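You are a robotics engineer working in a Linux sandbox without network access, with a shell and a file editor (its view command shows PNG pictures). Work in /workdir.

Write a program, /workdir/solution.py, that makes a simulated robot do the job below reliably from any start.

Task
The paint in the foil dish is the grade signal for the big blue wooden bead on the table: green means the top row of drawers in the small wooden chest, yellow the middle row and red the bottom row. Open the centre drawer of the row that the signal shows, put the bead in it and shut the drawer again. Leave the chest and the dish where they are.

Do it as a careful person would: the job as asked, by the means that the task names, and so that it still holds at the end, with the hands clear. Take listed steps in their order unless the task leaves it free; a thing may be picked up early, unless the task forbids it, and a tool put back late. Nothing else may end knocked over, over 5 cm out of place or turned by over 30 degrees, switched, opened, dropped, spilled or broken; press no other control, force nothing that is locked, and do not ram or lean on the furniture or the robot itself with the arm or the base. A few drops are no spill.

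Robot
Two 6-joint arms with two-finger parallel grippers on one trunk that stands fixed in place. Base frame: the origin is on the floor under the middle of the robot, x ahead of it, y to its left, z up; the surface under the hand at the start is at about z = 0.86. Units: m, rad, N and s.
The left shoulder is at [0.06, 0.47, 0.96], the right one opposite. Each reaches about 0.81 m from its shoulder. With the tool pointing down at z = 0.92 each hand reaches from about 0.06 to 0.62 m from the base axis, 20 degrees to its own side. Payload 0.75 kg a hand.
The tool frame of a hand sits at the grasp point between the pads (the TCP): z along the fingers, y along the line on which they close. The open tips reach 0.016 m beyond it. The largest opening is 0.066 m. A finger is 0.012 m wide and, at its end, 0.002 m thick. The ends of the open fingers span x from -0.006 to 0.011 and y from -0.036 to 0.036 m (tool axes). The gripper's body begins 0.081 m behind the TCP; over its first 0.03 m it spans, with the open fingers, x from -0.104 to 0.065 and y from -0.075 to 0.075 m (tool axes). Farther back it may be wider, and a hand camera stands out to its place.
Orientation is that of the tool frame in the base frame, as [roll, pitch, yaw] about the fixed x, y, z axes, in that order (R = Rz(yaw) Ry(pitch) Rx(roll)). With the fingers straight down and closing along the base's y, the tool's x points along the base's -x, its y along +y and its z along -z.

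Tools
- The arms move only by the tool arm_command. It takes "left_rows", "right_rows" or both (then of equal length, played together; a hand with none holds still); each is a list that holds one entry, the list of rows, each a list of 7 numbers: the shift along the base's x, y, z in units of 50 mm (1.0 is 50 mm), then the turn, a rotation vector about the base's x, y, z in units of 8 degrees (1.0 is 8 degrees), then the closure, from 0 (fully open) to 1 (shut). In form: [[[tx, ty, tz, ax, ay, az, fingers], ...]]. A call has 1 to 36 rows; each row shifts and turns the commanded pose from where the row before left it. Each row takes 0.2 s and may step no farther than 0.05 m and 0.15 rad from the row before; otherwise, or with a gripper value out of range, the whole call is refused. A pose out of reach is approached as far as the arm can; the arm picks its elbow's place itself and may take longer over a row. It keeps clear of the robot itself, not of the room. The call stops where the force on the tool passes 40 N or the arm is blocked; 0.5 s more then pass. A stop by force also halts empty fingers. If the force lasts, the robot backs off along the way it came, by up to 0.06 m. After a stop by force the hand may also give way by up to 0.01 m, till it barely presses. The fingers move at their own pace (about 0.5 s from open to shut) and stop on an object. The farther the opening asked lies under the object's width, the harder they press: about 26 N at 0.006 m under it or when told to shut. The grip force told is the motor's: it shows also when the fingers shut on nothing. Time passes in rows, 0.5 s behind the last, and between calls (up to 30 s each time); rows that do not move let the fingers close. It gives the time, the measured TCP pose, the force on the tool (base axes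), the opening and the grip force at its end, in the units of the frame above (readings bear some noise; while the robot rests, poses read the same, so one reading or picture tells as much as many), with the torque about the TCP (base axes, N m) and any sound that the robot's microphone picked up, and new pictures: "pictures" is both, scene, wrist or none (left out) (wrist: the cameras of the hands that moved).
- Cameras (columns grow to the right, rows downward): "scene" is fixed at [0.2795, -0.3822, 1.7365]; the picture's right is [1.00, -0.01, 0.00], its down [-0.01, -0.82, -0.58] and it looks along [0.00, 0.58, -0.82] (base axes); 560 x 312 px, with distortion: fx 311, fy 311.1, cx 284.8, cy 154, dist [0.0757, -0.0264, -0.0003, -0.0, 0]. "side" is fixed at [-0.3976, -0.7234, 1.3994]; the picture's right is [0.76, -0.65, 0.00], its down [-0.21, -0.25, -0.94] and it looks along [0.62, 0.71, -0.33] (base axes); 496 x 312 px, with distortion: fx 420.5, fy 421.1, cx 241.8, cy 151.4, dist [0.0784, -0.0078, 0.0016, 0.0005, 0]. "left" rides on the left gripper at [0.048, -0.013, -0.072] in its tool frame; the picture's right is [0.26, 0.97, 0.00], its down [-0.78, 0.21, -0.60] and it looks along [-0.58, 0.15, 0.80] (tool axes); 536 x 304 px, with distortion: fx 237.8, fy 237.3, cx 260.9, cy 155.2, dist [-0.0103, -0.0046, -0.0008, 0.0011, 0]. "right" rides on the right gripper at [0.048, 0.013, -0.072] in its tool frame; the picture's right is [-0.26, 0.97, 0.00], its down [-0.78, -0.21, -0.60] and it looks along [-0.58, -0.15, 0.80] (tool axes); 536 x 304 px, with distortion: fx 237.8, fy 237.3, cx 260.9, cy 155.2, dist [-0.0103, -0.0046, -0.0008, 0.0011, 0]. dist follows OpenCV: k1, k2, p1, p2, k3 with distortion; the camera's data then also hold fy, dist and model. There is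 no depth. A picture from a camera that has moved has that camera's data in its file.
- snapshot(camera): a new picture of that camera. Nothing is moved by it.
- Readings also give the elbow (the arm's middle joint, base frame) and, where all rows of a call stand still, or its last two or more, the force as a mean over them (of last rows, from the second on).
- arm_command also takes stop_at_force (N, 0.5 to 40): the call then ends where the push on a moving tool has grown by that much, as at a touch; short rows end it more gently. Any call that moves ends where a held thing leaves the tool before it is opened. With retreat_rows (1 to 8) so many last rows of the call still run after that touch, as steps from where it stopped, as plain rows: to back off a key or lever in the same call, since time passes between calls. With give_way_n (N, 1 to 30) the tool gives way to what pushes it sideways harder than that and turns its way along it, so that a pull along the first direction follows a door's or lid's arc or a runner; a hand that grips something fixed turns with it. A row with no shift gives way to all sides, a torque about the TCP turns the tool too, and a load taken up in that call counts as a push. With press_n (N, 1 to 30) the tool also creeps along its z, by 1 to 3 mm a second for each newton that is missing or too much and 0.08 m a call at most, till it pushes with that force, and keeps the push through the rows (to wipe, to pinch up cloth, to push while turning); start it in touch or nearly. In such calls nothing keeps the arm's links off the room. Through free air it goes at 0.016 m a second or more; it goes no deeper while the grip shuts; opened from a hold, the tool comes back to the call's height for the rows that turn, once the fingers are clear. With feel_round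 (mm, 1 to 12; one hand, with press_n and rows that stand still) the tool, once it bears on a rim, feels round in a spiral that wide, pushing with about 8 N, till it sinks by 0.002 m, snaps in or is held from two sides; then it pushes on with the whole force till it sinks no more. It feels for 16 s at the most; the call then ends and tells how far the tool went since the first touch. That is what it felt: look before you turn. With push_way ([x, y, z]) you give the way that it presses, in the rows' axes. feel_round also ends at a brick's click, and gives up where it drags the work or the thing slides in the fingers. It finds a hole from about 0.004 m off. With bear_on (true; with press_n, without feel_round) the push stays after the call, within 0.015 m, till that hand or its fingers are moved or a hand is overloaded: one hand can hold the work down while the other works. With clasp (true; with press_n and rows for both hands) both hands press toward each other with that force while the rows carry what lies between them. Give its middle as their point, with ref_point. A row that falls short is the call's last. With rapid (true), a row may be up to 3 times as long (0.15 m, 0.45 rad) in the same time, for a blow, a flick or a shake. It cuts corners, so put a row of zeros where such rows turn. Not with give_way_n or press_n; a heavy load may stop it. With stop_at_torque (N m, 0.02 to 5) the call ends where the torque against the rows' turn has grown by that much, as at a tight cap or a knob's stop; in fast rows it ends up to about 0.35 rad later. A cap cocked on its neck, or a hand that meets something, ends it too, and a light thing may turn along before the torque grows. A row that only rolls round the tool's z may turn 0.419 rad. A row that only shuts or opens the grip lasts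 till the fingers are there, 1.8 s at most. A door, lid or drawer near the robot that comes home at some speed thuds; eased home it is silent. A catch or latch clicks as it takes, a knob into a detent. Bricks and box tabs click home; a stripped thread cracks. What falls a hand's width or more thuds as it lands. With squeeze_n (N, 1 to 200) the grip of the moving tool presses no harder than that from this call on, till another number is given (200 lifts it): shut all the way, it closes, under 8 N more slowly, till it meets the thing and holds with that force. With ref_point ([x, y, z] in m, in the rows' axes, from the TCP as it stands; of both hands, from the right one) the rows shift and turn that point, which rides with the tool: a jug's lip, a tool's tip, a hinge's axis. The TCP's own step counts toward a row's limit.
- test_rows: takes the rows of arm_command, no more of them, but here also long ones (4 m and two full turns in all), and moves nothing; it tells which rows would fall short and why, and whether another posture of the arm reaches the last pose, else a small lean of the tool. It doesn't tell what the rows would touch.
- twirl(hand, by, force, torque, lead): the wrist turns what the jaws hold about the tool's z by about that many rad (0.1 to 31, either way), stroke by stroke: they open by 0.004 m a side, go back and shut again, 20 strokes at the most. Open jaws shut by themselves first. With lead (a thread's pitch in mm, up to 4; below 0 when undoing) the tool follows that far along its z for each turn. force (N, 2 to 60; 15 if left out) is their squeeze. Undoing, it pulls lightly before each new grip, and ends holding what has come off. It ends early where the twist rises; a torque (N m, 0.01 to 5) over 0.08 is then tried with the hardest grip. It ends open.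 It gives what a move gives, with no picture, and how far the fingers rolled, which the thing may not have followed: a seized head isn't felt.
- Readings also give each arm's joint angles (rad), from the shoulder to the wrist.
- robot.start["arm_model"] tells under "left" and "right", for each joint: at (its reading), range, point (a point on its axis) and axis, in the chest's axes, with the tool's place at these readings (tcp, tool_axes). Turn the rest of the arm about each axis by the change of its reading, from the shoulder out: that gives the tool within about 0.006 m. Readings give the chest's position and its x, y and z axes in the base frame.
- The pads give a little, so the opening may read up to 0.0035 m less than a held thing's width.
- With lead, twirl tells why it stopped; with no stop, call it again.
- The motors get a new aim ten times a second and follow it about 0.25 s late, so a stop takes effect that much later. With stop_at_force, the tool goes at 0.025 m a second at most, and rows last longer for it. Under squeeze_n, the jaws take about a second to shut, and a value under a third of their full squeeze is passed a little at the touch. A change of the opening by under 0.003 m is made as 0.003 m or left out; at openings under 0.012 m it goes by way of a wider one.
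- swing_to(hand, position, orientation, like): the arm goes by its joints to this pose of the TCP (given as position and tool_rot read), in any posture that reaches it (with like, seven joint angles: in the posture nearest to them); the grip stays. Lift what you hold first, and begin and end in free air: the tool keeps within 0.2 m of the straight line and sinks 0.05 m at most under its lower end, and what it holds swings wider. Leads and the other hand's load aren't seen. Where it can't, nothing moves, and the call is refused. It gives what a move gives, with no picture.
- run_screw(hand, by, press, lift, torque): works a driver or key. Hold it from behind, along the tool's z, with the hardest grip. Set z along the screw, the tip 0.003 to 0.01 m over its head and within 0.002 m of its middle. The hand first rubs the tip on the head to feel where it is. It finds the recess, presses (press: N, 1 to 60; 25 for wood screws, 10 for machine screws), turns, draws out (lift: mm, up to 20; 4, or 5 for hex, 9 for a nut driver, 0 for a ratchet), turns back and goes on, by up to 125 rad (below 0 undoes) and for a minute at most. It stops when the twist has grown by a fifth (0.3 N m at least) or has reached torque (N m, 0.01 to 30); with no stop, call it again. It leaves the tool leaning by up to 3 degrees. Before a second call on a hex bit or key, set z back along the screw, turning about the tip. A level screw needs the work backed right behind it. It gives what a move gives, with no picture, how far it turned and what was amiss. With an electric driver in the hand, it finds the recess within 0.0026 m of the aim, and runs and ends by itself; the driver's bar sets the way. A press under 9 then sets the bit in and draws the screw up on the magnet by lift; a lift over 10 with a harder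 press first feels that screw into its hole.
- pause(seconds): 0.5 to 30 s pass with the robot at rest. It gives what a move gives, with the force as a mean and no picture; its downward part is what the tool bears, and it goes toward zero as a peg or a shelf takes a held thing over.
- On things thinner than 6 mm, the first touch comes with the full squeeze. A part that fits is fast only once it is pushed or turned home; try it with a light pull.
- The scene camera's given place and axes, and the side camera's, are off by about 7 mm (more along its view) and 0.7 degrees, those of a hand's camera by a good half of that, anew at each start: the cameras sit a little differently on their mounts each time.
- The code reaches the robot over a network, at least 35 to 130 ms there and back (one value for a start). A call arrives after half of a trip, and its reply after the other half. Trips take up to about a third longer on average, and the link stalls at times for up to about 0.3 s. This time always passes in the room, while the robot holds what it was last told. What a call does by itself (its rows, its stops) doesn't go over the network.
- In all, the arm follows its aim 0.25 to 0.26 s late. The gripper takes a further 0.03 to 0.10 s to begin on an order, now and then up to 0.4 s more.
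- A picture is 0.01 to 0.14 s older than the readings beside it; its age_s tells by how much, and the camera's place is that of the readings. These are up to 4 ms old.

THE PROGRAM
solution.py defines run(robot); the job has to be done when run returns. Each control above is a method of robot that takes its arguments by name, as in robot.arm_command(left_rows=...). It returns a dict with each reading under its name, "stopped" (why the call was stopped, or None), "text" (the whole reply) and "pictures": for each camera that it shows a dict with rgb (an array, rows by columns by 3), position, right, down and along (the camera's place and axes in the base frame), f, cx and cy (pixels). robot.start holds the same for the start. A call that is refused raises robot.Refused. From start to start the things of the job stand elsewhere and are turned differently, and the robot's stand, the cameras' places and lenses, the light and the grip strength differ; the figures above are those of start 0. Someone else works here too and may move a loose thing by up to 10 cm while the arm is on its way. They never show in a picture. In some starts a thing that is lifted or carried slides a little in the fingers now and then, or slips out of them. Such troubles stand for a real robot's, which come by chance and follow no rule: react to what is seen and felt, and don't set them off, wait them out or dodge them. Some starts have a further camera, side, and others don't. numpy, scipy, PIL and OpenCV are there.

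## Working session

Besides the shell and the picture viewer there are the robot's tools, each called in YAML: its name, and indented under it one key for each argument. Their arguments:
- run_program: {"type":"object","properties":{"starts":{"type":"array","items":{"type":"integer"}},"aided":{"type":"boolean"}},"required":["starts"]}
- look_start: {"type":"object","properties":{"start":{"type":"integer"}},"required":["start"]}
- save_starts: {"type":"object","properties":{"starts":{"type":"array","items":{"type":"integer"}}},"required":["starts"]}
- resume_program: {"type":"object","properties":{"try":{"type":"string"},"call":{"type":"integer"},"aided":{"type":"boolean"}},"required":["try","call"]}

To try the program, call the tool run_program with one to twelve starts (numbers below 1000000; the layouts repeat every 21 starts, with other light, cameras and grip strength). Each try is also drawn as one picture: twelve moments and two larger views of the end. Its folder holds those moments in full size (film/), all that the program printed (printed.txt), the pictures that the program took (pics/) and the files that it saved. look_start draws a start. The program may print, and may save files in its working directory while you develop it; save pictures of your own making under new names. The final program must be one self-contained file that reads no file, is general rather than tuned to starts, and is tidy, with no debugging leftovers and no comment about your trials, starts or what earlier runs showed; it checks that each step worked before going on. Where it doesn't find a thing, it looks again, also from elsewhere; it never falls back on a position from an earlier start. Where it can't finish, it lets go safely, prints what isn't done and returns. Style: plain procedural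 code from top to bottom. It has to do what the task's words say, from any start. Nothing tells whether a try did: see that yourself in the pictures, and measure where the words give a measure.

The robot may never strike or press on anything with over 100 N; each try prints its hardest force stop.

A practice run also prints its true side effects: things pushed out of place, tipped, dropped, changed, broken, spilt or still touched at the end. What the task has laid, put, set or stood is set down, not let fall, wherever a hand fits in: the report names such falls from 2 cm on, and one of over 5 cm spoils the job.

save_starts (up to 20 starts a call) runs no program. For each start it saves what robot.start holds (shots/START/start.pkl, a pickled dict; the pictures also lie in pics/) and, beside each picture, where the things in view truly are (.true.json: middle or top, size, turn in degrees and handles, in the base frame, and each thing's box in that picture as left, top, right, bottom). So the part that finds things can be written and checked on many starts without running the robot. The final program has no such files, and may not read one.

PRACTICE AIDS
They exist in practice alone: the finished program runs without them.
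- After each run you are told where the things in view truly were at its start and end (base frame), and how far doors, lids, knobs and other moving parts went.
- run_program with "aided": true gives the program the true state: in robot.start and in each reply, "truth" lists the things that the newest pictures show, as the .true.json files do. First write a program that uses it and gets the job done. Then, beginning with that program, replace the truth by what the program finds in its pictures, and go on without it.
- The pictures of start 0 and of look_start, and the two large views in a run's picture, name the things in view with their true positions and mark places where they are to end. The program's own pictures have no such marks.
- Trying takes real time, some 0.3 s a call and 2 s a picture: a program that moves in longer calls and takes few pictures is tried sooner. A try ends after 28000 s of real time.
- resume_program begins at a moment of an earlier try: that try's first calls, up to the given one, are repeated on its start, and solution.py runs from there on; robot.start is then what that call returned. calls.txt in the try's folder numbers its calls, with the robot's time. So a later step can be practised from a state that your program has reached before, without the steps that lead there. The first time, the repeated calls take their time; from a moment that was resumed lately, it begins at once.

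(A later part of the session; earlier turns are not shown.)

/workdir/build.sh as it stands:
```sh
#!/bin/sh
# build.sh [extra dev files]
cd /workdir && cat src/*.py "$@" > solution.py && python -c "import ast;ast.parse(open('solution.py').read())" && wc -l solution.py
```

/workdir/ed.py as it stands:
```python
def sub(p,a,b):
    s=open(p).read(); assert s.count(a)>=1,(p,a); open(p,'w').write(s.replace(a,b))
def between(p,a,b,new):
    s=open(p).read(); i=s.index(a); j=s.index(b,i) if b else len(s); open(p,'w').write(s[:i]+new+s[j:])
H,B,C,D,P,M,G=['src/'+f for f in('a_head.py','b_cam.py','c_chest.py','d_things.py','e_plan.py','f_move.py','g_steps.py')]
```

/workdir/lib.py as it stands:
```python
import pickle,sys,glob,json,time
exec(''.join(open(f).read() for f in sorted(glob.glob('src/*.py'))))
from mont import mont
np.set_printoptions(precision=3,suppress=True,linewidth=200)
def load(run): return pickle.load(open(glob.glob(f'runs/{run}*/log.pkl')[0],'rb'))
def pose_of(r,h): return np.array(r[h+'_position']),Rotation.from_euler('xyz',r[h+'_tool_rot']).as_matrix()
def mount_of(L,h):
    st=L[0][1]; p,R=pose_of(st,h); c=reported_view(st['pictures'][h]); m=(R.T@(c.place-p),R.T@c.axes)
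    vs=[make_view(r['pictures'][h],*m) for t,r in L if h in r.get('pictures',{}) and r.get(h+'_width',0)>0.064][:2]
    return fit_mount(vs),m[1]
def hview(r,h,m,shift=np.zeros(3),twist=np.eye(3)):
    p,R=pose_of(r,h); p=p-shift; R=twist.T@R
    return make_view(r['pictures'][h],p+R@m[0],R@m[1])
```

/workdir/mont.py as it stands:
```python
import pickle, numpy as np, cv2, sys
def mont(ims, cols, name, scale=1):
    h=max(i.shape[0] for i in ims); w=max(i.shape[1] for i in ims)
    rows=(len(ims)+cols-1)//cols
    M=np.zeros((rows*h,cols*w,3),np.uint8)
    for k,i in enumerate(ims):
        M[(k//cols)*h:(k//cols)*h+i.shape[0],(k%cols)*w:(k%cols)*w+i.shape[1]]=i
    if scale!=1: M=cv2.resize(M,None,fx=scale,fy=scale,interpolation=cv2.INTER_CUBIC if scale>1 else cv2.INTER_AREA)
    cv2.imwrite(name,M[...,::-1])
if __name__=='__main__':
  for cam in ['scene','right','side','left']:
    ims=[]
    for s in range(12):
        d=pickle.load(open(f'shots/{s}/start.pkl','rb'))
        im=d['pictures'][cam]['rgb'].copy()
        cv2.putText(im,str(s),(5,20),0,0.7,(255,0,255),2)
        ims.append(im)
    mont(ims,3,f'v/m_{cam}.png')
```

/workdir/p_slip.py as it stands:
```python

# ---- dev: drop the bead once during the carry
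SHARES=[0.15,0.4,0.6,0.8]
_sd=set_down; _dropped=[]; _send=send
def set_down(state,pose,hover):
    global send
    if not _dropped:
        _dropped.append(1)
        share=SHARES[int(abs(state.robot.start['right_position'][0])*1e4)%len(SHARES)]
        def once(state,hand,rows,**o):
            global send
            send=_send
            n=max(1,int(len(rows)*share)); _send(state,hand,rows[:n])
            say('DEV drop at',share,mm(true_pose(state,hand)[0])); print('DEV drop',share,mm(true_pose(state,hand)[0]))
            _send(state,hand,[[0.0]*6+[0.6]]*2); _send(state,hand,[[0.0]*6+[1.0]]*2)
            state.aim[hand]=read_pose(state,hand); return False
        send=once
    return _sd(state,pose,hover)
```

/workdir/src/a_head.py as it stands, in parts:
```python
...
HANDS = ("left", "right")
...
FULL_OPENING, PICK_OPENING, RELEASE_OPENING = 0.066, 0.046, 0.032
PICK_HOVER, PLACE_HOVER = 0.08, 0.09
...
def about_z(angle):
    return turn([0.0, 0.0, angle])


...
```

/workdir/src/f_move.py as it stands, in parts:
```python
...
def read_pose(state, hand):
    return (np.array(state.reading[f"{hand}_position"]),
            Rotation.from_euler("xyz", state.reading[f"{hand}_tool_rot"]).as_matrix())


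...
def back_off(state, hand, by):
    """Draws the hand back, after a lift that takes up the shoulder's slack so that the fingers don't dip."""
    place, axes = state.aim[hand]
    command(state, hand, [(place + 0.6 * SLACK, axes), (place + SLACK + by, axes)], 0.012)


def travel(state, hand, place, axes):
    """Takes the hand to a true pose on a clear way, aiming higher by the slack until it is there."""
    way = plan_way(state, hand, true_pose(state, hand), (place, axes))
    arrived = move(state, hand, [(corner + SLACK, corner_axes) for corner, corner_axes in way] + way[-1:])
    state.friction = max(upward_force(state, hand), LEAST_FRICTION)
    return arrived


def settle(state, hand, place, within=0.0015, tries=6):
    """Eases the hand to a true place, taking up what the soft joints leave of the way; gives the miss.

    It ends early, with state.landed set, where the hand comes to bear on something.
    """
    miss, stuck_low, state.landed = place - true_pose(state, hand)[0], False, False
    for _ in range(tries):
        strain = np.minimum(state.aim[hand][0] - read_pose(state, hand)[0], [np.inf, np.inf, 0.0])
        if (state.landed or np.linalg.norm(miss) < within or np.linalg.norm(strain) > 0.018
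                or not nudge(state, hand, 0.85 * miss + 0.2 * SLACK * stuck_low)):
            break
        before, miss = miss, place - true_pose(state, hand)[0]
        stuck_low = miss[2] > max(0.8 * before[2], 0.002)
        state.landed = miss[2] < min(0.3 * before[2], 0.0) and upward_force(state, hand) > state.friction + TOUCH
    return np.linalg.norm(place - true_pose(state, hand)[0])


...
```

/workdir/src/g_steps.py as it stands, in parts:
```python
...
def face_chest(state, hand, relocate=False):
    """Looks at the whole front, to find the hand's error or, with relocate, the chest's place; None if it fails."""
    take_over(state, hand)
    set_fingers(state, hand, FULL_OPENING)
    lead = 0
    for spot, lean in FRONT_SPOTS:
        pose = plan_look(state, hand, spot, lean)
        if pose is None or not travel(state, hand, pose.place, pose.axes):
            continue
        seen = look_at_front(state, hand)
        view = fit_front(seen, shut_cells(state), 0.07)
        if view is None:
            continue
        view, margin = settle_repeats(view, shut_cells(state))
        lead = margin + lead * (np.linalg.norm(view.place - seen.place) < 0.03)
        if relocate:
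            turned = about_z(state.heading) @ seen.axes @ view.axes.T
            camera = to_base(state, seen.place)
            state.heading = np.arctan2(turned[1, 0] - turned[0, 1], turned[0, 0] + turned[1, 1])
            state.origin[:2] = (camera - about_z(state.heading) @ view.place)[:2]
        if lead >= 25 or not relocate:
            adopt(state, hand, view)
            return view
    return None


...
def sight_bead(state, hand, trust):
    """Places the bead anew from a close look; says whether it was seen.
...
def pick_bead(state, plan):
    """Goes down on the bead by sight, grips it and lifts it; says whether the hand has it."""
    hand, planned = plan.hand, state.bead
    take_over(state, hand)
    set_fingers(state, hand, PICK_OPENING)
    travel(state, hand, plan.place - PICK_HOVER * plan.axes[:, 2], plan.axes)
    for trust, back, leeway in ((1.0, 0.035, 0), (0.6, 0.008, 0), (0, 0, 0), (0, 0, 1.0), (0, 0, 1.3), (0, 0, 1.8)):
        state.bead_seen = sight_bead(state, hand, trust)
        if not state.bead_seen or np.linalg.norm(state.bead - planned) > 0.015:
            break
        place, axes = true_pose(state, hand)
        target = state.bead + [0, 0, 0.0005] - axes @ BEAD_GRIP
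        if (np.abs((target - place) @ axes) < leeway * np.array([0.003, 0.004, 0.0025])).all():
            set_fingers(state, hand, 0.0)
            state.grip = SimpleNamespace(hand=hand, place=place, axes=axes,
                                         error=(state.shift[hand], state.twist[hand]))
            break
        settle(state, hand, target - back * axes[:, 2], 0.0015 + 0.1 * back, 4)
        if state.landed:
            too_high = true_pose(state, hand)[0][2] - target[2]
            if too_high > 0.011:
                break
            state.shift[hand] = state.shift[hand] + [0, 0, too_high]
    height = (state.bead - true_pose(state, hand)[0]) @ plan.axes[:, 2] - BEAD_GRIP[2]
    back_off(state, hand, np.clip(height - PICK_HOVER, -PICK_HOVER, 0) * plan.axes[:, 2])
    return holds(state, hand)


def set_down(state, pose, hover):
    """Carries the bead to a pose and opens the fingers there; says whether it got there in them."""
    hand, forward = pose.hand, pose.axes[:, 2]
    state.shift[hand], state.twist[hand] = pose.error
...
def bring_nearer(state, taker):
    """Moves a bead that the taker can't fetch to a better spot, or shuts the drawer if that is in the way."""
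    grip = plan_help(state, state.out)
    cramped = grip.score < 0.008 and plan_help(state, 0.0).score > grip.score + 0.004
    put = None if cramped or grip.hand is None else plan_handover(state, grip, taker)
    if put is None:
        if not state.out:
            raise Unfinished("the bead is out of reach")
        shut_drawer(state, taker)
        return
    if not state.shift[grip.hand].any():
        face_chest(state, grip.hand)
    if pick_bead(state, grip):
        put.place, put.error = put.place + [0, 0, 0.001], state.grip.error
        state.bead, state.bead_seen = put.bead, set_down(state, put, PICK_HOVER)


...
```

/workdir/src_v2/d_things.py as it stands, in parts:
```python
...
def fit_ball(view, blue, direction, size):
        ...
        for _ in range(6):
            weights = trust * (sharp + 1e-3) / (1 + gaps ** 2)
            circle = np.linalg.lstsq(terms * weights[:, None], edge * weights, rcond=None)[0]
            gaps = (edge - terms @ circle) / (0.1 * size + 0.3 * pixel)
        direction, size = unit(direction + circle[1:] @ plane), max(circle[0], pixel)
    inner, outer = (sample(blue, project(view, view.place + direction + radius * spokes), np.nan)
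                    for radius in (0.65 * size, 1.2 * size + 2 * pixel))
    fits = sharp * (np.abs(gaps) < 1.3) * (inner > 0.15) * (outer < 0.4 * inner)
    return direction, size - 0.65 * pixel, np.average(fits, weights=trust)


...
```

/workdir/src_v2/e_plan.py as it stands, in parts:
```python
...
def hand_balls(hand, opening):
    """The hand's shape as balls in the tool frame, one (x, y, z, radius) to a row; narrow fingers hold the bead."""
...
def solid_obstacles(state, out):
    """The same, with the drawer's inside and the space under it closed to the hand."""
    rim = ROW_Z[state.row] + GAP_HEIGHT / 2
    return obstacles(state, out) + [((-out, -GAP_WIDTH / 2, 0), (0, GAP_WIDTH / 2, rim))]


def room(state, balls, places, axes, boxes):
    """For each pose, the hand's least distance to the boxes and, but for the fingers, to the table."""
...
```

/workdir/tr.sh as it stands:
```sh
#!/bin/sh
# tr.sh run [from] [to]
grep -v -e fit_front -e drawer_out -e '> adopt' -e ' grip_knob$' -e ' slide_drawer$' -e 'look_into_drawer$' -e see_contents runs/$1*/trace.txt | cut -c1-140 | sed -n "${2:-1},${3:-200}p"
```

View /workdir/v/log.png

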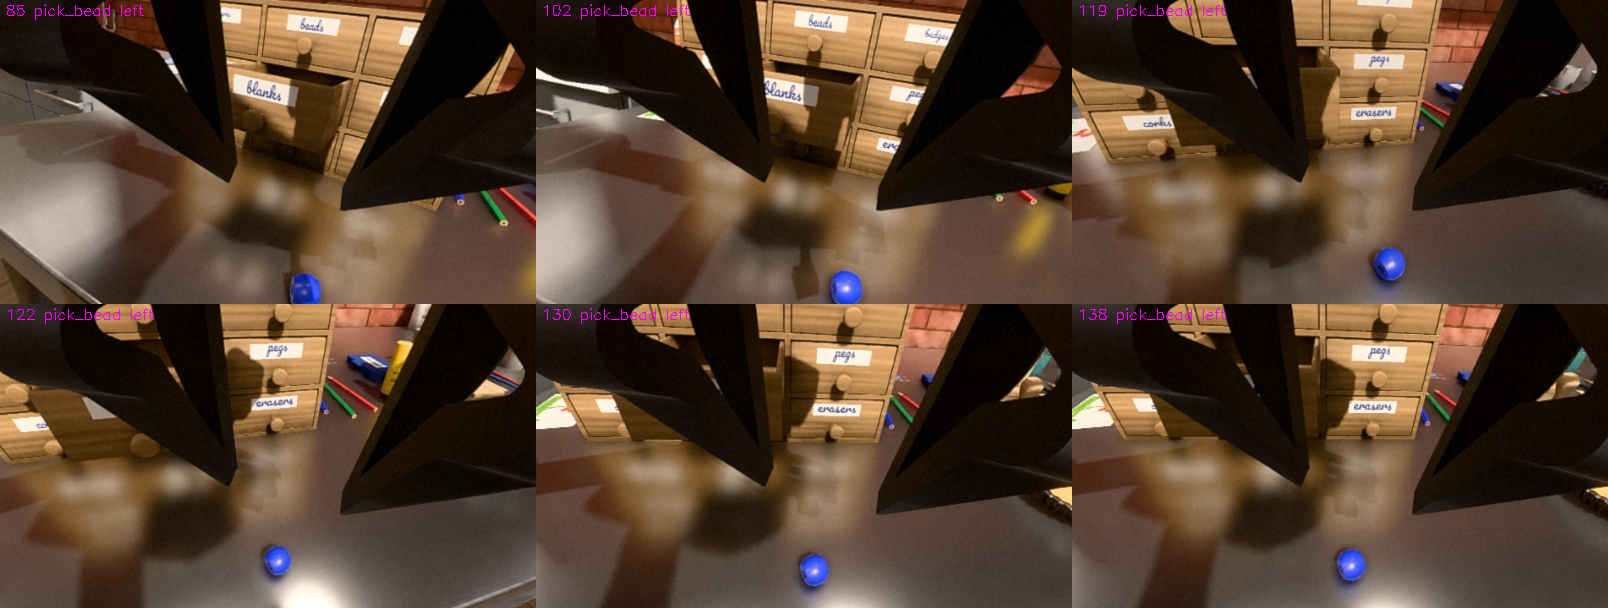

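```bash
cd /workdir && python - <<'E'
from lib import *
rows_=[]
for d in sorted(glob.glob('runs/009*')+glob.glob('runs/01[012]*')):
    L=pickle.load(open(d+'/log.pkl','rb'))
    aim={h:pose_of(L[0][1],h)[0] for h in HANDS}
    for i,(t,r) in enumerate(L):
        a=r.get('args',{})
        for h in HANDS:
            if h+'_rows' in a:
                R=np.array(a[h+'_rows'][0]); aim[h]=aim[h]+R[:,:3].sum(0)*0.05
                if abs(R[-1,2]*0.05+0.02)<1e-4 and np.abs(R[-1,:2]).max()<1e-6: rows_.append((t,h,(aim[h]-pose_of(r,h)[0])*1000,r[h+'_contact_force'][2]))
for t in sorted({r[0] for r in rows_}):
  for h in HANDS:
    X=np.array([[*r[2],r[3]] for r in rows_ if r[0]==t and r[1]==h])
    if len(X): print(t,h,len(X),X.min(0).round(0),X.max(0).round(0),X.mean(0).round(0))
E
for d in runs/01[0123]*; do grep -h -e 'face_chest chest' $d/trace.txt | head -1 | cut -c1-70 | tr '\n' ' '; grep -B1 -m1 '> grip_knob' $d/trace.txt | tr -s ' ' | tr '\n' ' '; echo; done
```

```text
 left 16 [-3. -6. -7.  9.] [ 2.  3.  2. 12.] [-1. -1. -4. 10.]
 right 3 [-1.  2. -7. 11.] [ 0.  3. -3. 11.] [-0.  2. -6. 11.]
clear_hands left 2 [-3. -2. -6. 11.] [-1. -2. -4. 11.] [-2. -2. -5. 11.]
face_chest left 76 [-3. -4. -9.  4.] [ 4.  6. 17. 11.] [ 0. -1. -0.  7.]
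face_chest right 6 [ 1.  0. -3.  7.] [ 3.  4. -0.  9.] [ 2.  2. -2.  8.]
grip_knob left 42 [-2. -6. -9.  2.] [ 6.  2. -0.  7.] [ 2. -3. -6.  6.]
look_into_drawer left 39 [ -3.  -4. -11.   5.] [ 4.  5. 22.  9.] [ 1. -1.  4.  7.]
open_drawer left 17 [-1. -3.  9.  2.] [ 3.  3. 21.  7.] [ 0.  0. 16.  6.]
pick_bead left 33 [-2. -6. -5. -2.] [ 5.  1. 30.  7.] [ 2. -3.  1.  5.]
pick_bead right 9 [ -2.   1. -10.   3.] [ 5.  3.  3. 12.] [ 2.  2. -5.  7.]
search_bead left 1 [-0. -2. -5.  9.] [-0. -2. -5.  9.] [-0. -2. -5.  9.]
search_bead right 1 [ 3.  2. -9.  8.] [ 3.  2. -9.  8.] [ 3.  2. -9.  8.]
set_down left 17 [ 0. -5. -5.  4.] [ 5.  5. 22.  9.] [ 2. -1.  3.  7.]
set_down right 6 [ 1.  1. -9.  5.] [ 4.  5. -6.  7.] [ 2.  3. -7.  6.]
 12 -> face_chest chest [461.1  29.9 860. ] -1.8  16 -> adopt shift [0.9 6.9 0.5] twist [ 1.7 -0.1 -1.7]  21 -> grip_knob True w 0.0166 heading 0.2 
 18 -> face_chest chest [463.2 171.8 860. ] 1.6  27 -> adopt shift [-3.8 -5.8 -1.6] twist [-4. 2.1 0.6]  32 -> grip_knob True w 0.0168 heading 0.5 
 12 -> face_chest chest [466.  39. 860.] 0.5  16 -> adopt shift [-1.2 -3.7 2.5] twist [ 0.1 -1.5 -0.7]  21 -> grip_knob True w 0.0168 heading -0.4 
 12 -> face_chest chest [465.4  39.3 860. ] -0.1  16 -> adopt shift [-0.7 2.1 -1. ] twist [ 0. -0.1 0. ]  20 -> grip_knob True w 0.0168 heading 0.1 
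 12 -> face_chest chest [462.3  23.  860. ] -3.2  16 -> adopt shift [-0.5 8.5 3.9] twist [ 3.1 -2.2 -3.8]  20 -> grip_knob True w 0.0168 heading -0.2 
 12 -> face_chest chest [462.7  32.7 860. ] -0.4  16 -> adopt shift [-1.5 -1.1 2.9] twist [-0.6 -1.5 -1.9]  20 -> grip_knob True w 0.017 heading -0.1 
 12 -> face_chest chest [463.5  46.3 860. ] 1.5  16 -> adopt shift [-1.6 -5.6 -0.7] twist [-3.9 2.3 1.2]  21 -> grip_knob True w 0.0168 heading 0.0 
 12 -> face_chest chest [472.5  49.3 860. ] 0.3  16 -> adopt shift [ 0.7 9.1 -7.6] twist [0.8 3.3 2.2]  21 -> grip_knob True w 0.017 heading 0.5 
 12 -> face_chest chest [475.6  38.3 860. ] -3.0  16 -> adopt shift [ 0.3 25.2 -7.8] twist [4.5 3.7 0.1]  21 -> grip_knob True w 0.0169 heading 0.9 
 12 -> face_chest chest [465.4  48.1 860. ] 2.2  16 -> adopt shift [-2.1 -9. 0.8] twist [-2.9 0.1 1.2]  21 -> grip_knob True w 0.0168 heading 0.0 
 12 -> face_chest chest [462.5  25.6 860. ] -2.7  49 -> adopt shift [-2.4 10.4 0.8] twist [ 0.2 0.6 -2.8]  54 -> grip_knob True w 0.0167 heading -0.2 
 12 -> face_chest chest [465.2  45.8 860. ] 1.7  44 -> adopt shift [ 0.9 -3.5 -1.6] twist [-1.5 0.2 0.9]  49 -> grip_knob True w 0.017 heading 0.3 
 12 -> face_chest chest [469.9  39.9 860. ] -0.5  44 -> adopt shift [0.5 2. 2.8] twist [ 3.3 -1.7 -0.6]  49 -> grip_knob True w 0.0168 heading 0.1 
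 12 -> face_chest chest [453.8   7.4 860. ] -4.7  16 -> adopt shift [-3.9 11. 5.9] twist [ 2.3 -3. -6.1]  20 -> grip_knob True w 0.0168 heading -0.5 
 12 -> face_chest chest [464.5  31.3 860. ] -0.9  16 -> adopt shift [-2.9 0.8 3.4] twist [ 0.5 -1.4 -2.2]  20 -> grip_knob True w 0.0168 heading 0.1 
 12 -> face_chest chest [469.7  32.4 860. ] -1.9  16 -> adopt shift [-2.7 6.7 3.2] twist [ 2.7 -0.5 -1.7]  21 -> grip_knob True w 0.0168 heading -0.2 
 12 -> face_chest chest [464.3   3.7 860. ] -6.8  16 -> adopt shift [-3.8 20.7 7.5] twist [ 7.2 -3.1 -6.2]  25 -> grip_knob True w 0.0167 heading -0.8 
```

```bash
cd /workdir && python - <<'E'
from ed import *
sub(M,'''        strain = np.minimum(state.aim[hand][0] - read_pose(state, hand)[0], [np.inf, np.inf, 0.0])
        if (state.landed or np.linalg.norm(miss) < within or np.linalg.norm(strain) > 0.018
''','''        strain = np.linalg.norm((state.aim[hand][0] - read_pose(state, hand)[0])[:2])
        if (state.landed or np.linalg.norm(miss) < within or strain > 0.018
''')
sub(D,'''    return direction, size - 0.65 * pixel, np.average(fits, weights=trust)''',
'''    in_picture = trust * np.where(np.isnan(outer), 0.4, 1.0)
    return direction, size - 0.65 * pixel, np.average(fits, weights=in_picture)''')
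sub(G,'''            state.origin[:2] = (camera - about_z(state.heading) @ view.place)[:2]
''','''            change = (camera - about_z(state.heading) @ view.place - state.origin)[:2]
            state.origin[:2] += change * (0.5 if np.linalg.norm(change) < 0.05 else 1.0)
''')
sub(G,'''    back_off(state, hand, np.clip(height - PICK_HOVER, -PICK_HOVER, 0) * plan.axes[:, 2])
''','''    back_off(state, hand, np.clip(height - PICK_HOVER, -PICK_HOVER, 0) * plan.axes[:, 2])
    farther = plan.place + plan.axes @ [0.04, 0.0, -PICK_HOVER - 0.04]
    if not state.bead_seen and room(state, hand_balls(hand, PICK_OPENING), farther[None], plan.axes[None],
                                    solid_obstacles(state, state.out))[0] > 0.015:
        travel(state, hand, farther, plan.axes)
        state.bead_seen = sight_bead(state, hand, 1.0)
''')
sub(G,'''    if not state.shift[grip.hand].any():
        face_chest(state, grip.hand)
''','''    if not state.shift[grip.hand].any():
        face_chest(state, grip.hand)
''')
E
python t18.py 013_start28:left:85,102,119,122,130,138; cat t25.py | head -30
```

```text
013_start28 85 tcp [251.9 -33.  976.7] bead [291.7 -47.  872.7] tool [ 26.6 -22.5 106.6] 0.83
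013_start28 102 tcp [251.5 -26.5 977.7] bead [285.2 -47.4 878.6] tool [ 25.6 -24.8 100.6] 0.87
013_start28 119 tcp [261.9 -14.9 977.2] bead [283.  -43.4 880.7] tool [ 10.6 -27.   98.7] 1.0
013_start28 122 tcp [262.4 -39.4 995.6] bead [293.8 -45.3 874.1] tool [  7.1   0.9 125.4] 1.0
013_start28 130 tcp [265.7 -42.2 987. ] bead [ 627.5 -367.6  903.6] tool [-414.8 -136.6  230.2] 0.97
013_start28 138 tcp [263.1 -42.6 984.4] bead [290.7 -45.4 877.6] tool [ 13.   -1.5 109.6] 1.0
from lib import *
S=pickle.load(open('survey.pkl','rb'))
for s in range(0,40,2):
    st=pickle.load(open(f'shots/{s}/start.pkl','rb')); S[f's{s}']={'0'+c:reported_view(p) for c,p in st['pictures'].items()}
def fc(views,close,neg,wfix):
    cell = 0.01
    xs, ys = np.arange(0.15, 1.0, cell), np.arange(-0.8, 0.8, cell)
    points = grid(xs, ys, TABLE_Z + np.linspace(0.015, CHEST_HEIGHT - 0.01, 8))
    votes = np.zeros(points.shape[:2], np.float32)
    for k,view in views.items():
        hue, saturation, value = hue_saturation_value(view)
        wood = ramp(hue, 20, 27) * ramp(hue, 66, 58) * ramp(saturation, 0.25, 0.45)
        if close: wood=cv2.morphologyEx(wood,cv2.MORPH_CLOSE,np.ones((close,close)))
        unknown = ramp(saturation * value, 30, 15) * np.maximum(ramp(value, 75, 50), ramp(value, 235, 250))
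        votes += sample(((1+neg) * wood - neg) * (1 - unknown), project(view, points)).mean(2)*(1 if k[-4:] in('left','ight') else wfix)
    offsets = grid(*[np.arange(-22, 23) * cell] * 2)
    found = []
    for yaw in np.radians(np.arange(-75, 76, 3)):
        local = np.abs(offsets @ about_z(yaw)[:2, :2])
        box = (ramp(local[..., 0] - CHEST_DEPTH / 2, cell / 2, -cell / 2)* ramp(local[..., 1] - CHEST_WIDTH / 2, cell / 2, -cell / 2))
        score = cv2.filter2D(votes, -1, box / box.sum(), borderType=cv2.BORDER_CONSTANT)
        i, j = np.unravel_index(score.argmax(), score.shape)
        origin = np.array([xs[i], ys[j], TABLE_Z]) - about_z(yaw)[:, 0] * CHEST_DEPTH / 2
        found.append((score[i, j], origin, yaw))
    score, origin, yaw = max(found, key=lambda item: item[0])
    return np.r_[(origin[:2]-[0.465,0.04])*1000,np.degrees(yaw),score]
for V in S.values():
    for v in V.values(): v.rgb=v.rgb.astype(np.float32)
for args in [(0,2,1),(13,2,1),(13,2,2),(13,3,2),(13,1,2)]:
    R=np.array([fc(V,*args) for V in S.values()])
```

```bash
cd /workdir && python - <<'E'
from ed import *
sub(G,'np.linalg.norm(view.place - seen.place) < 0.03)','np.linalg.norm(view.place - seen.place) < 0.045)')
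sub('p_slip.py','[0.15,0.4,0.6,0.8]','[0.15,0.03,0.25,0.8]')
E
./build.sh dbg.py p_slip.py
```

```text
1311 solution.py
```

run_program:
  starts: [25,26,28]
  aided: true

```text
start 25: the program ran to its end; ended at 434 s after 205 calls; force stops 0; side effects: none; picture: runs/014_start25/film.png
truly, at the start (base frame, m): blanks drawer middle [0.535, 0.04, 0.949], slid to 0.0 (shut 0.0, open 0.11); big bead middle [0.34, -0.16, 0.868], turned 180.0 degrees; pictures drawer middle [0.535, 0.164, 1.013], slid to 0.0 (shut 0.0, open 0.11); badges drawer middle [0.535, -0.084, 1.013], slid to 0.0 (shut 0.0, open 0.11); beads drawer middle [0.535, 0.04, 1.013], slid to 0.0 (shut 0.0, open 0.11); buttons drawer middle [0.535, 0.164, 0.949], slid to 0.0 (shut 0.0, open 0.11); pegs drawer middle [0.535, -0.084, 0.949], slid to 0.0 (shut 0.0, open 0.11); small wooden chest middle [0.54, 0.04, 0.959], turned 180.0 degrees; foil dish middle [0.35, -0.34, 0.872], turned 180.0 degrees; corks drawer middle [0.535, 0.164, 0.885], slid to 0.0 (shut 0.0, open 0.11); erasers drawer middle [0.535, -0.084, 0.885], slid to 0.0 (shut 0.0, open 0.11); glue stick cap middle [0.54, -0.32, 0.943], turned -90.0 degrees; spools drawer middle [0.535, 0.04, 0.885], slid to 0.0 (shut 0.0, open 0.11); glue stick middle [0.54, -0.32, 0.904], turned -90.0 degrees; blunt pencil middle [0.558, -0.223, 0.864], turned -91.0 degrees; blunt pencil middle [0.578, -0.191, 0.864], turned -97.0 degrees
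truly, at the end (base frame, m): blanks drawer middle [0.535, 0.039, 0.949], slid to 0.0001 (shut 0.0, open 0.11); foil dish middle [0.35, -0.34, 0.872], turned 180.0 degrees; glue stick cap middle [0.54, -0.32, 0.943], turned -90.0 degrees; glue stick middle [0.54, -0.32, 0.904], turned -90.0 degrees; rubber stamp middle [0.54, -0.42, 0.899], turned -102.0 degrees; pictures drawer middle [0.535, 0.163, 1.013], slid to 0.0 (shut 0.0, open 0.11); badges drawer middle [0.535, -0.085, 1.013], slid to 0.0 (shut 0.0, open 0.11); buttons drawer middle [0.535, 0.163, 0.949], slid to 0.0 (shut 0.0, open 0.11); flower painting middle [0.555, 0.32, 0.86], turned -169.0 degrees
truly, parts that move: blanks drawer slides from 0 (shut) to 110 (open) mm: 0 at the start, 0 to 104.1 on the way, 0.1 at the end; pictures drawer slides from 0 (shut) to 110 (open) mm: 0 at the start, 0 to 0 on the way, 0 at the end; badges drawer slides from 0 (shut) to 110 (open) mm: 0 at the start, 0 to 0 on the way, 0 at the end; beads drawer slides from 0 (shut) to 110 (open) mm: 0 at the start, 0 to 0 on the way, 0 at the end; buttons drawer slides from 0 (shut) to 110 (open) mm: 0 at the start, 0 to 0 on the way, 0 at the end; pegs drawer slides from 0 (shut) to 110 (open) mm: 0 at the start, 0 to 0 on the way, 0 at the end; corks drawer slides from 0 (shut) to 110 (open) mm: 0 at the start, 0 to 0 on the way, 0 at the end; erasers drawer slides from 0 (shut) to 110 (open) mm: 0 at the start, 0 to 0 on the way, 0 at the end
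The paint is yellow.
DEV drop 0.8 [ 278.6 -129.9  980.7]
Trouble: the bead is lost.
Trouble: the bead is lost.
Trouble: the bead is lost.
Not done: the bead is not in its drawer.
calls 206 time 434.0 cpu 83

start 26: the program ran to its end; ended at 412 s after 283 calls; force stops 0; side effects: none; picture: runs/014_start26/film.png
truly, at the start (base frame, m): blanks drawer middle [0.535, 0.04, 0.949], slid to 0.0 (shut 0.0, open 0.11); big bead middle [0.34, -0.16, 0.868], turned 180.0 degrees; pictures drawer middle [0.535, 0.164, 1.013], slid to 0.0 (shut 0.0, open 0.11); beads drawer middle [0.535, 0.04, 1.013], slid to 0.0 (shut 0.0, open 0.11); badges drawer middle [0.535, -0.084, 1.013], slid to 0.0 (shut 0.0, open 0.11); buttons drawer middle [0.535, 0.164, 0.949], slid to 0.0 (shut 0.0, open 0.11); pegs drawer middle [0.535, -0.084, 0.949], slid to 0.0 (shut 0.0, open 0.11); small wooden chest middle [0.54, 0.04, 0.959], turned 180.0 degrees; foil dish middle [0.35, -0.34, 0.872], turned 180.0 degrees; corks drawer middle [0.535, 0.164, 0.885], slid to 0.0 (shut 0.0, open 0.11); spools drawer middle [0.535, 0.04, 0.885], slid to 0.0 (shut 0.0, open 0.11); erasers drawer middle [0.535, -0.084, 0.885], slid to 0.0 (shut 0.0, open 0.11); glue stick cap middle [0.54, -0.32, 0.943], turned -90.0 degrees; glue stick middle [0.54, -0.32, 0.904], turned -90.0 degrees; blunt pencil middle [0.558, -0.223, 0.864], turned -91.0 degrees; blunt pencil middle [0.578, -0.191, 0.864], turned -97.0 degrees
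truly, at the end (base frame, m): 
truly, parts that move: blanks drawer slides from 0 (shut) to 110 (open) mm: 0 at the start, 0 to 103.2 on the way, 103.2 at the end; pictures drawer slides from 0 (shut) to 110 (open) mm: 0 at the start, 0 to 0 on the way, 0 at the end; beads drawer slides from 0 (shut) to 110 (open) mm: 0 at the start, 0 to 0 on the way, 0 at the end; badges drawer slides from 0 (shut) to 110 (open) mm: 0 at the start, 0 to 0 on the way, 0 at the end; buttons drawer slides from 0 (shut) to 110 (open) mm: 0 at the start, 0 to 0 on the way, 0 at the end; pegs drawer slides from 0 (shut) to 110 (open) mm: 0 at the start, 0 to 0 on the way, 0 at the end; corks drawer slides from 0 (shut) to 110 (open) mm: 0 at the start, 0 to 0 on the way, 0 at the end; spools drawer slides from 0 (shut) to 110 (open) mm: 0 at the start, 0 to 0 on the way, 0 at the end
The paint is yellow.
DEV drop 0.03 [ 311.7 -125.9  960.1]
Trouble: the bead doesn't stay in the fingers.
Trouble: the chest's front can't be made out.
Trouble: the chest's front can't be made out.
Not done: the bead is not in its drawer.
calls 284 time 412.1 cpu 70

start 28: the program ran to its end; ended at 407 s after 214 calls; force stops 0; side effects: none; picture: runs/014_start28/film.png
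truly, at the start (base frame, m): blanks drawer middle [0.535, 0.04, 0.949], slid to 0.0 (shut 0.0, open 0.11); big bead middle [0.34, -0.16, 0.868], turned 180.0 degrees; badges drawer middle [0.535, -0.084, 1.013], slid to 0.0 (shut 0.0, open 0.11); beads drawer middle [0.535, 0.04, 1.013], slid to 0.0 (shut 0.0, open 0.11); pegs drawer middle [0.535, -0.084, 0.949], slid to 0.0 (shut 0.0, open 0.11); small wooden chest middle [0.54, 0.04, 0.959], turned 180.0 degrees; erasers drawer middle [0.535, -0.084, 0.885], slid to 0.0 (shut 0.0, open 0.11); foil dish middle [0.35, -0.34, 0.872], turned 180.0 degrees; pictures drawer middle [0.535, 0.164, 1.013], slid to 0.0 (shut 0.0, open 0.11); spools drawer middle [0.535, 0.04, 0.885], slid to 0.0 (shut 0.0, open 0.11); glue stick cap middle [0.54, -0.32, 0.943], turned -90.0 degrees; flower painting middle [0.555, 0.32, 0.86], turned -169.0 degrees; buttons drawer middle [0.535, 0.164, 0.949], slid to 0.0 (shut 0.0, open 0.11); blunt pencil middle [0.558, -0.223, 0.864], turned -91.0 degrees; blunt pencil middle [0.578, -0.191, 0.864], turned -97.0 degrees; glue stick middle [0.54, -0.32, 0.904], turned -90.0 degrees
truly, at the end (base frame, m): blanks drawer middle [0.537, 0.038, 0.949], slid to 0.0 (shut 0.0, open 0.11); foil dish middle [0.35, -0.34, 0.872], turned 180.0 degrees; glue stick cap middle [0.54, -0.32, 0.943], turned -90.0 degrees; rubber stamp middle [0.54, -0.42, 0.899], turned -102.0 degrees; glue stick middle [0.54, -0.32, 0.904], turned -90.0 degrees; pictures drawer middle [0.536, 0.162, 1.013], slid to 0.0 (shut 0.0, open 0.11); wooden plaque middle [0.56, -0.54, 0.864], turned 180.0 degrees
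truly, parts that move: blanks drawer slides from 0 (shut) to 110 (open) mm: 0 at the start, 0 to 104.8 on the way, 0 at the end; badges drawer slides from 0 (shut) to 110 (open) mm: 0 at the start, 0 to 0 on the way, 0 at the end; beads drawer slides from 0 (shut) to 110 (open) mm: 0 at the start, 0 to 0 on the way, 0 at the end; pegs drawer slides from 0 (shut) to 110 (open) mm: 0 at the start, 0 to 0 on the way, 0 at the end; erasers drawer slides from 0 (shut) to 110 (open) mm: 0 at the start, 0 to 0 on the way, 0 at the end; pictures drawer slides from 0 (shut) to 110 (open) mm: 0 at the start, 0 to 0 on the way, 0 at the end; spools drawer slides from 0 (shut) to 110 (open) mm: 0 at the start, 0 to 0 on the way, 0 at the end; buttons drawer slides from 0 (shut) to 110 (open) mm: 0 at the start, 0 to 0 on the way, 0 at the end
The paint is yellow.
DEV drop 0.15 [ 307.7 -123.7  942.1]
Trouble: the bead is lost.
Trouble: the bead is lost.
Trouble: the bead is lost.
Not done: the bead is not in its drawer.
calls 215 time 406.8 cpu 59
```

```bash
cd /workdir && for s in 25 28; do echo == $s; ./tr.sh 014_start$s 12 42 | grep -v -e settle_repeats -e plan_release -e 'pick_bead$' -e 'set_down$' -e 'face_chest$' ; done;  echo == 26;  ./tr.sh 014_start26 12 70 | grep -v -e settle_repeats -e plan_release -e 'pick_bead$' -e 'set_down$' -e 'face_chest$'; ./tr.sh 014_start26 1 1000 | tail -12
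```

```text
== 25
 42   -> sight_bead True [ 322.3 -182.7  868. ] shiftz 6.3 in tool [ 13.1 -37.2  88. ]
 43 -> pick_bead False w 0.0456 left at [-111.  -181.4    8. ] lean 42 toward -30 yaw -22 score 12.1
 45   -> sight_bead True [ 323.6 -183.4  868. ] shiftz 5.4 in tool [-13.7   0.5  84.2]
 47   -> settle miss 3.6 lead [ 4.3 -8.1  3.4] F [-6.9, 20.8, 0.8]
 48      TRUE big bead [ 288. -231.  868.] -179.0 0
 48   -> sight_bead True [ 270.2 -254.9  868. ] shiftz 4.9 in tool [-13.3 -87.2  64.1]
 49 -> pick_bead False w 0.0456 left at [-135.7 -207.3    8. ] lean 42 toward -50 yaw -50 score 15.4
 49 bring_nearer
 49   -> plan_handover right at [-160. -120.    8.] lean 9 toward -0 yaw -0 score 29.8
 52   -> face_chest chest [459.4  23.6 860. ] -0.4
 55     -> sight_bead True [ 288.9 -249.4  868. ] shiftz -1.2 in tool [ -6.9  17.8 101.1]
 56   -> pick_bead False w 0.046 right at [-187.3 -279.8    8. ] lean 9 toward -20 yaw -35 score 28.2
 56 bring_nearer
 56   -> plan_handover right at [-160. -120.    8.] lean 12 toward -0 yaw -0 score 29.8
 58     -> sight_bead True [ 287.6 -252.1  868. ] shiftz -7.6 in tool [  4.9  -1.  103.4]
 61     -> sight_bead True [ 287.4 -250.9  868. ] shiftz -4.8 in tool [ 3.5  0.2 43.6]
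 64     -> sight_bead True [ 287.2 -252.1  868. ] shiftz -4.7 in tool [ 2.5 -0.6 19.4]
 65     -> settle miss 5.0 lead [  3.5   0.5 -12.1] F [-0.6, 3.9, 19.3] LANDED
 66     -> sight_bead True [ 286.2 -248.9  868. ] shiftz -0.6 in tool [ 5.1 -0.5 11.1]
 68   -> pick_bead True w 0.0181 right at [-168.6 -274.2    8. ] lean 12 toward -50 yaw -65 score 20.5
 69     DEV drop at 0.8 [ 278.6 -129.9  980.7]
 70     !! None ['heard: thud']
== 28
 42   -> sight_bead True [ 338.8 -197.3  868. ] shiftz 5.2 in tool [-13.2 -20.8  99.6]
 43 -> pick_bead False w 0.0459 left at [-128.1 -182.8    8. ] lean 42 toward -41 yaw -41 score 15.6
 45   -> sight_bead True [ 339.3 -197.4  868. ] shiftz 3.1 in tool [-7.6  3.5 85.1]
 48   -> sight_bead True [ 337.6 -193.8  868. ] shiftz 2.7 in tool [ 7.1  0.9 44.4]
 51   -> sight_bead True [ 337.2 -193.6  868. ] shiftz 2.4 in tool [ 3.6 -0.6 20.1]
 54   -> sight_bead True [ 336.5 -193.   868. ] shiftz 1.5 in tool [ 5.3 -0.8 10.5]
 56 -> pick_bead True w 0.0186 left at [-128.4 -207.7    8. ] lean 45 toward -61 yaw -61 score 6.2
 57   DEV drop at 0.15 [ 307.7 -123.7  942.1]
 59   !! None ['heard: thud']
 61 -> set_down False
 61 bead_in_drawer
 64        TRUE big bead [154. -39.  56.] -44.0 90
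 66 -> bead_in_drawer False
 66 search_bead
 81   !! None ['left hand out of reach, approached as far as the arm can: row 2 (row 2: joint 5 at its end (1 is at the shoulder); short by 
 85   !! None ['left hand out of reach, approached as far as the arm can: row 1 (row 1: joint 5 at its end (1 is at the shoulder); short by 
 87   !! None ['left hand out of reach, approached as far as the arm can: row 1 (row 1: joint 5 at its end (1 is at the shoulder); short by 
 91   !! None ['left hand out of reach, approached as far as the arm can: row 1 (row 1: joint 5 at its end (1 is at the shoulder); short by 
 92 -> search_bead False [ 336.5 -193.   868. ]
 92 shut_drawer
 93       !! None ['left hand out of reach, approached as far as the arm can: row 1 (row 1: joint 5 at its end (1 is at the shoulder); short
105       -> settle miss 4.9 lead [ 8.4  0.5 17.8] F [-0.4, -5.4, -5.1]
105     -> grip_knob False w 0.066 heading -10.7
106   -> slide_drawer out 105.0
108   -> face_chest chest [469.8   8.8 860. ] -10.7
== 26
 41   -> sight_bead True [ 344.1 -168.5  868. ] shiftz 3.3 in tool [ 1.7  2.3 90.7]
 44   -> sight_bead True [ 344.6 -168.1  868. ] shiftz 2.5 in tool [ 4.   1.9 46.6]
 47   -> sight_bead True [ 344.6 -166.8  868. ] shiftz 1.7 in tool [ 4.5  1.2 19.4]
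 50   -> sight_bead True [ 344.7 -167.2  868. ] shiftz 1.9 in tool [ 3.9  0.4 10.8]
 52 -> pick_bead True w 0.0185 left at [-131.  -205.1    8. ] lean 39 toward -50 yaw -50 score 20.1
 53   DEV drop at 0.03 [ 311.7 -125.9  960.1]
 57 -> set_down False
 57 bead_in_drawer
 62 -> bead_in_drawer False
 62 search_bead
 63   !! None ['left hand out of reach, approached as far as the arm can: row 2 (row 2: the arm is stretched; short by 0.004 m and 0.0 rad)'
 69   !! None ['left hand out of reach, approached as far as the arm can: row 1 (row 1: the arm is stretched; short by 0.019 m and 0.0 rad)'
 71   !! None ['left hand out of reach, approached as far as the arm can: row 1 (row 1: the arm is stretched; short by 0.019 m and 0.0 rad)'
 73 -> search_bead True [282. -12. 868.]
 76   !! None ['left hand out of reach, approached as far as the arm can: row 1 (row 1: the arm is stretched; short by 0.019 m and 0.0 rad)'
 77   -> sight_bead False [282. -12. 868.] shiftz -0.4 in tool [170.8  32.4 241.5]
 78   !! None ['left hand out of reach, approached as far as the arm can: row 1 (row 1: the arm is stretched; short by 0.011 m and 0.0 rad)'
 79   !! None ['left hand out of reach, approached as far as the arm can: row 1 (row 1: the arm is stretched; short by 0.019 m and 0.0 rad)'
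 80   -> sight_bead False [282. -12. 868.] shiftz -0.4 in tool [170.7  32.4 241.5]
 80 -> pick_bead False w 0.0459 left at [-192.8  -44.8    8. ] lean 12 toward 40 yaw 55 score 26.9
 80 search_bead
 81   !! None ['left hand out of reach, approached as far as the arm can: row 1 (row 1: the arm is stretched; short by 0.019 m and 0.0 rad)'
 88   !! None ['left hand out of reach, approached as far as the arm can: row 1 (row 1: the arm is stretched; short by 0.019 m and 0.0 rad)'
 90   !! None ['left hand out of reach, approached as far as the arm can: row 1 (row 1: the arm is stretched; short by 0.019 m and 0.0 rad)'
 92 -> search_bead True [282.3 -12.2 868. ]
 95   !! None ['left hand out of reach, approached as far as the arm can: row 1 (row 1: the arm is stretched; short by 0.019 m and 0.0 rad)'
 96   -> sight_bead False [282.3 -12.2 868. ] shiftz -0.4 in tool [168.8  29.6 243.3]
 97   !! None ['left hand out of reach, approached as far as the arm can: row 1 (row 1: the arm is stretched; short by 0.011 m and 0.0 rad)'
 98   !! None ['left hand out of reach, approached as far as the arm can: row 1 (row 1: the arm is stretched; short by 0.019 m and 0.0 rad)'
 99   -> sight_bead False [282.3 -12.2 868. ] shiftz -0.4 in tool [167.9  28.5 243.9]
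 99 -> pick_bead False w 0.0459 left at [-192.6  -45.1    8. ] lean 12 toward 40 yaw 55 score 26.6
 99 search_bead
100   !! None ['left hand out of reach, approached as far as the arm can: row 1 (row 1: the arm is stretched; short by 0.019 m and 0.0 rad)'
107   !! None ['left hand out of reach, approached as far as the arm can: row 1 (row 1: the arm is stretched; short by 0.021 m and 0.0 rad)'
109   !! None ['left hand out of reach, approached as far as the arm can: row 1 (row 1: the arm is stretched; short by 0.018 m and 0.0 rad)'
111 -> search_bead True [282.6 -11.3 868. ]
114   !! None ['left hand out of reach, approached as far as the arm can: row 1 (row 1: the arm is stretched; short by 0.021 m and 0.0 rad)'
115   -> sight_bead False [282.6 -11.3 868. ] shiftz -0.4 in tool [166.3  28.8 246.2]
116   !! None ['left hand out of reach, approached as far as the arm can: row 1 (row 1: the arm is stretched; short by 0.011 m and 0.0 rad)'
117   !! None ['left hand out of reach, approached as far as the arm can: row 1 (row 1: the arm is stretched; short by 0.02 m and 0.0 rad)']
118   -> sight_bead False [282.6 -11.3 868. ] shiftz -0.4 in tool [165.8  28.  246.7]
118 -> pick_bead False w 0.0459 left at [-192.3  -44.2    8. ] lean 12 toward 40 yaw 55 score 26.3
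118 search_bead
119   !! None ['left hand out of reach, approached as far as the arm can: row 1 (row 1: the arm is stretched; short by 0.019 m and 0.0 rad)'
126   !! None ['left hand out of reach, approached as far as the arm can: row 1 (row 1: the arm is stretched; short by 0.017 m and 0.017 rad
128   !! None ['left hand out of reach, approached as far as the arm can: row 1 (row 1: the arm is stretched; short by 0.018 m and 0.0 rad)'
130 -> search_bead True [282.4 -11.8 868. ]
133   !! None ['left hand out of reach, approached as far as the arm can: row 1 (row 1: the arm is stretched; short by 0.021 m and 0.0 rad)'
134   -> sight_bead False [282.4 -11.8 868. ] shiftz -0.4 in tool [164.8  25.2 252.6]
135   !! None ['left hand out of reach, approached as far as the arm can: row 1 (row 1: the arm is stretched; short by 0.011 m and 0.0 rad)'
136   !! None ['left hand out of reach, approached as far as the arm can: row 1 (row 1: the arm is stretched; short by 0.02 m and 0.0 rad)']
137   -> sight_bead False [282.4 -11.8 868. ] shiftz -0.4 in tool [164.1  24.8 253.6]
260   !! None ['left hand out of reach, approached as far as the arm can: row 1 (row 1: the arm is stretched; short by 0.019 m and 0.0 rad)'
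261   !! None ['left hand out of reach, approached as far as the arm can: row 1 (row 1: the arm is stretched; short by 0.018 m and 0.0 rad)'
262   !! None ['left hand out of reach, approached as far as the arm can: row 1 (row 1: the arm is stretched; short by 0.021 m and 0.0 rad)'
262 -> face_chest chest [474.6  34.  860. ] 0.3
262 clear_hands
262   shut_drawer
263         !! None ['left hand out of reach, approached as far as the arm can: row 1 (row 1: the arm is stretched; short by 0.019 m and 0.0
271       -> grip_knob True w 0.0168 heading -2.9
280     -> slide_drawer out 0.0
280     face_chest
282       -> settle_repeats 180 22
282     -> face_chest chest [474.6  34.  860. ] -2.9
```

```bash
cd /workdir && python - <<'E'
from lib import *
L=load('014_start26')
for i in list(range(58,80))+list(range(258,284)):
    t,r=L[i]
    if 'left_rows' in r['args']:
        rows=np.array(r['args']['left_rows'][0])
        print(i,t,len(rows),(rows[:,:3].sum(0)*50).round(1),(np.array(r['left_position'])*1000).round(1),r['time'],r['left_width'],[l[47:260] for l in r['text'].split('\n') if 'reach' in l])
print(L[63][1]['text'])
E
```

```text
58 look_into_drawer 2 [0. 0. 0.] [ 290.3 -127.6 1019.1] 114.2 0.066 []
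59 look_into_drawer 12 [ 46.9 160.5  43.4] [ 336.    28.8 1074.1] 117.2 0.066 []
60 look_into_drawer 1 [0. 0. 0.] [ 336.1   29.  1073.3] 118.0 0.066 []
61 look_into_drawer 4 [60.3  1.5 -2. ] [ 395.6   35.2 1087.9] 120.0 0.066 []
62 look_into_drawer 1 [0. 0. 0.] [ 396.    34.9 1088.1] 120.8 0.066 []
63 search_bead 18 [-154.3  386.2  100.6] [ 399.1   35.4 1133.8] 122.6 0.066 ['e arm can: row 2 (row 2: the arm is stretched; short by 0.004 m and 0.0 rad)']
69 search_bead 12 [-197.9  197.5   25.8] [ 398.8   35.1 1134.1] 129.3 0.066 ['e arm can: row 1 (row 1: the arm is stretched; short by 0.019 m and 0.0 rad)']
70 search_bead 1 [0. 0. 0.] [ 398.8   35.1 1134.2] 130.2 0.066 []
71 search_bead 16 [-157.6  387.8   25.5] [ 398.1   35.4 1134. ] 131.3 0.066 ['e arm can: row 1 (row 1: the arm is stretched; short by 0.019 m and 0.0 rad)']
75 pick_bead 2 [0. 0. 0.] [ 398.    35.  1134.2] 140.0 0.0459 []
76 pick_bead 12 [-137.6  -54.2 -177.2] [ 398.    35.  1134.2] 140.9 0.0459 ['e arm can: row 1 (row 1: the arm is stretched; short by 0.019 m and 0.0 rad)']
77 pick_bead 1 [0. 0. 0.] [ 398.    35.  1134.1] 141.7 0.0459 []
78 pick_bead 2 [ 0.  0. 20.] [ 398.    34.9 1134.1] 142.5 0.0459 ['e arm can: row 1 (row 1: the arm is stretched; short by 0.011 m and 0.0 rad)']
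79 pick_bead 12 [-165.9  -91.5 -146.3] [ 397.9   35.  1134.1] 143.5 0.0459 ['e arm can: row 1 (row 1: the arm is stretched; short by 0.019 m and 0.0 rad)']
258 clear_hands 15 [-133.6  359.4  -21.1] [ 374.3   63.7 1181.1] 369.6 0.066 ['e arm can: row 1 (row 1: the arm is stretched; short by 0.018 m and 0.0 rad)']
259 face_chest 8 [-133.5  -28.2  -91.5] [ 373.8   64.4 1183.1] 374.0 0.066 ['e arm can: row 1 (row 1: the arm is stretched; short by 0.02 m and 0.0 rad)']
260 face_chest 8 [-158.   -29.   -73.5] [ 373.4   64.9 1183.4] 375.0 0.066 ['e arm can: row 1 (row 1: the arm is stretched; short by 0.019 m and 0.0 rad)']
261 face_chest 7 [-127.9   10.7  -63.8] [ 373.6   65.1 1183.7] 376.1 0.066 ['e arm can: row 1 (row 1: the arm is stretched; short by 0.018 m and 0.0 rad)']
262 face_chest 8 [-127.6  -69.5  -64.1] [ 373.3   65.5 1184.1] 377.1 0.066 ['e arm can: row 1 (row 1: the arm is stretched; short by 0.021 m and 0.0 rad)']
263 grip_knob 11 [-129.2  -29.9 -219.1] [ 372.7   65.8 1184.6] 378.0 0.066 ['e arm can: row 1 (row 1: the arm is stretched; short by 0.019 m and 0.0 rad)']
264 grip_knob 1 [0. 0. 0.] [ 372.6   65.9 1185. ] 378.8 0.066 []
265 grip_knob 12 [ -63.7  -30.4 -219.6] [303.7  44.2 985.8] 382.7 0.066 []
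266 grip_knob 1 [0. 0. 0.] [303.7  44.6 985.1] 383.5 0.066 []
267 grip_knob 3 [  8.9 -11.4 -22.6] [309.4  36.  960.8] 385.3 0.066 []
268 grip_knob 1 [ 4.1 -4.1 -1.9] [313.3  31.7 958.9] 386.1 0.066 []
269 grip_knob 3 [22.  -1.5 -0.3] [335.2  29.5 957.2] 387.3 0.066 []
270 grip_knob 1 [3.4 0.4 1.2] [338.9  30.3 957.3] 388.1 0.066 []
271 grip_knob 2 [0. 0. 0.] [339.9  30.1 957.5] 389.5 0.0168 []
272 slide_drawer 4 [25.  -1.3  0. ] [361.1  30.2 957.8] 390.9 0.0168 []
273 slide_drawer 5 [25.  -0.4  0. ] [386.3  30.3 957.5] 392.4 0.0168 []
274 slide_drawer 5 [25.  -0.1  0. ] [413.3  30.3 957.7] 394.2 0.0168 []
275 slide_drawer 5 [18.5  0.4  0. ] [431.9  30.5 957.6] 395.8 0.0168 []
276 slide_drawer 5 [7.3 0.8 0. ] [437.3  30.4 957.8] 397.4 0.0168 []
277 slide_drawer 5 [4.1 0.3 0. ] [441.9  30.5 957.7] 398.9 0.0168 []
278 slide_drawer 5 [2.  0.3 0. ] [443.5  30.4 957.7] 400.5 0.0168 []
279 slide_drawer 2 [0. 0. 0.] [445.6  28.6 957.9] 401.9 0.066 []
280 slide_drawer 5 [-39.9   2.   20. ] [409.9  29.3 960.7] 403.5 0.066 []
281 face_chest 10 [-178.2   14.2  131.9] [ 231.6   38.2 1099.3] 406.1 0.066 []
282 face_chest 1 [0. 0. 0.] [ 231.5   38.4 1099.1] 406.9 0.066 []
283 clear_hands 15 [  3.6 371.6  70.1] [ 239.3  412.9 1184.9] 412.1 0.066 []
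time: 122.6
left_position: [0.3991, 0.0354, 1.1338]
left_tool_rot: [-2.871, 0.202, -3.082]
left_contact_force: [-5.5, 8.9, -4.0]
left_moment: [-0.19, -0.03, -0.09]
left_width: 0.066
left_grasp_force: 0.0
left_joint angles: [0.911, 0.707, 0.0, 0.248, -0.009, 1.85, 0.939]
left_elbow: [0.2071, 0.2799, 1.1489]
left hand out of reach, approached as far as the arm can: row 2 (row 2: the arm is stretched; short by 0.004 m and 0.0 rad)
right_position: [0.2506, -0.4223, 1.1644]
right_tool_rot: [3.126, 0.072, -3.141]
right_contact_force: [-0.7, 0.3, 0.3]
right_moment: [0.02, 0.01, -0.01]
right_width: 0.066
right_grasp_force: 0.0
right_joint angles: [0.248, -0.515, 0.0, 1.698, -0.003, 1.885, 0.246]
right_elbow: [-0.0331, -0.4941, 1.25]
left joints allow a turn about the tool's z of: [3.84, -2.094]
chest position: [-0.0001, 0.0001, 0.9599]
chest axes: [[1.0, 0.0, 0.0], [0.0, 1.0, 0.0], [0.0, 0.0, 1.0]]
```

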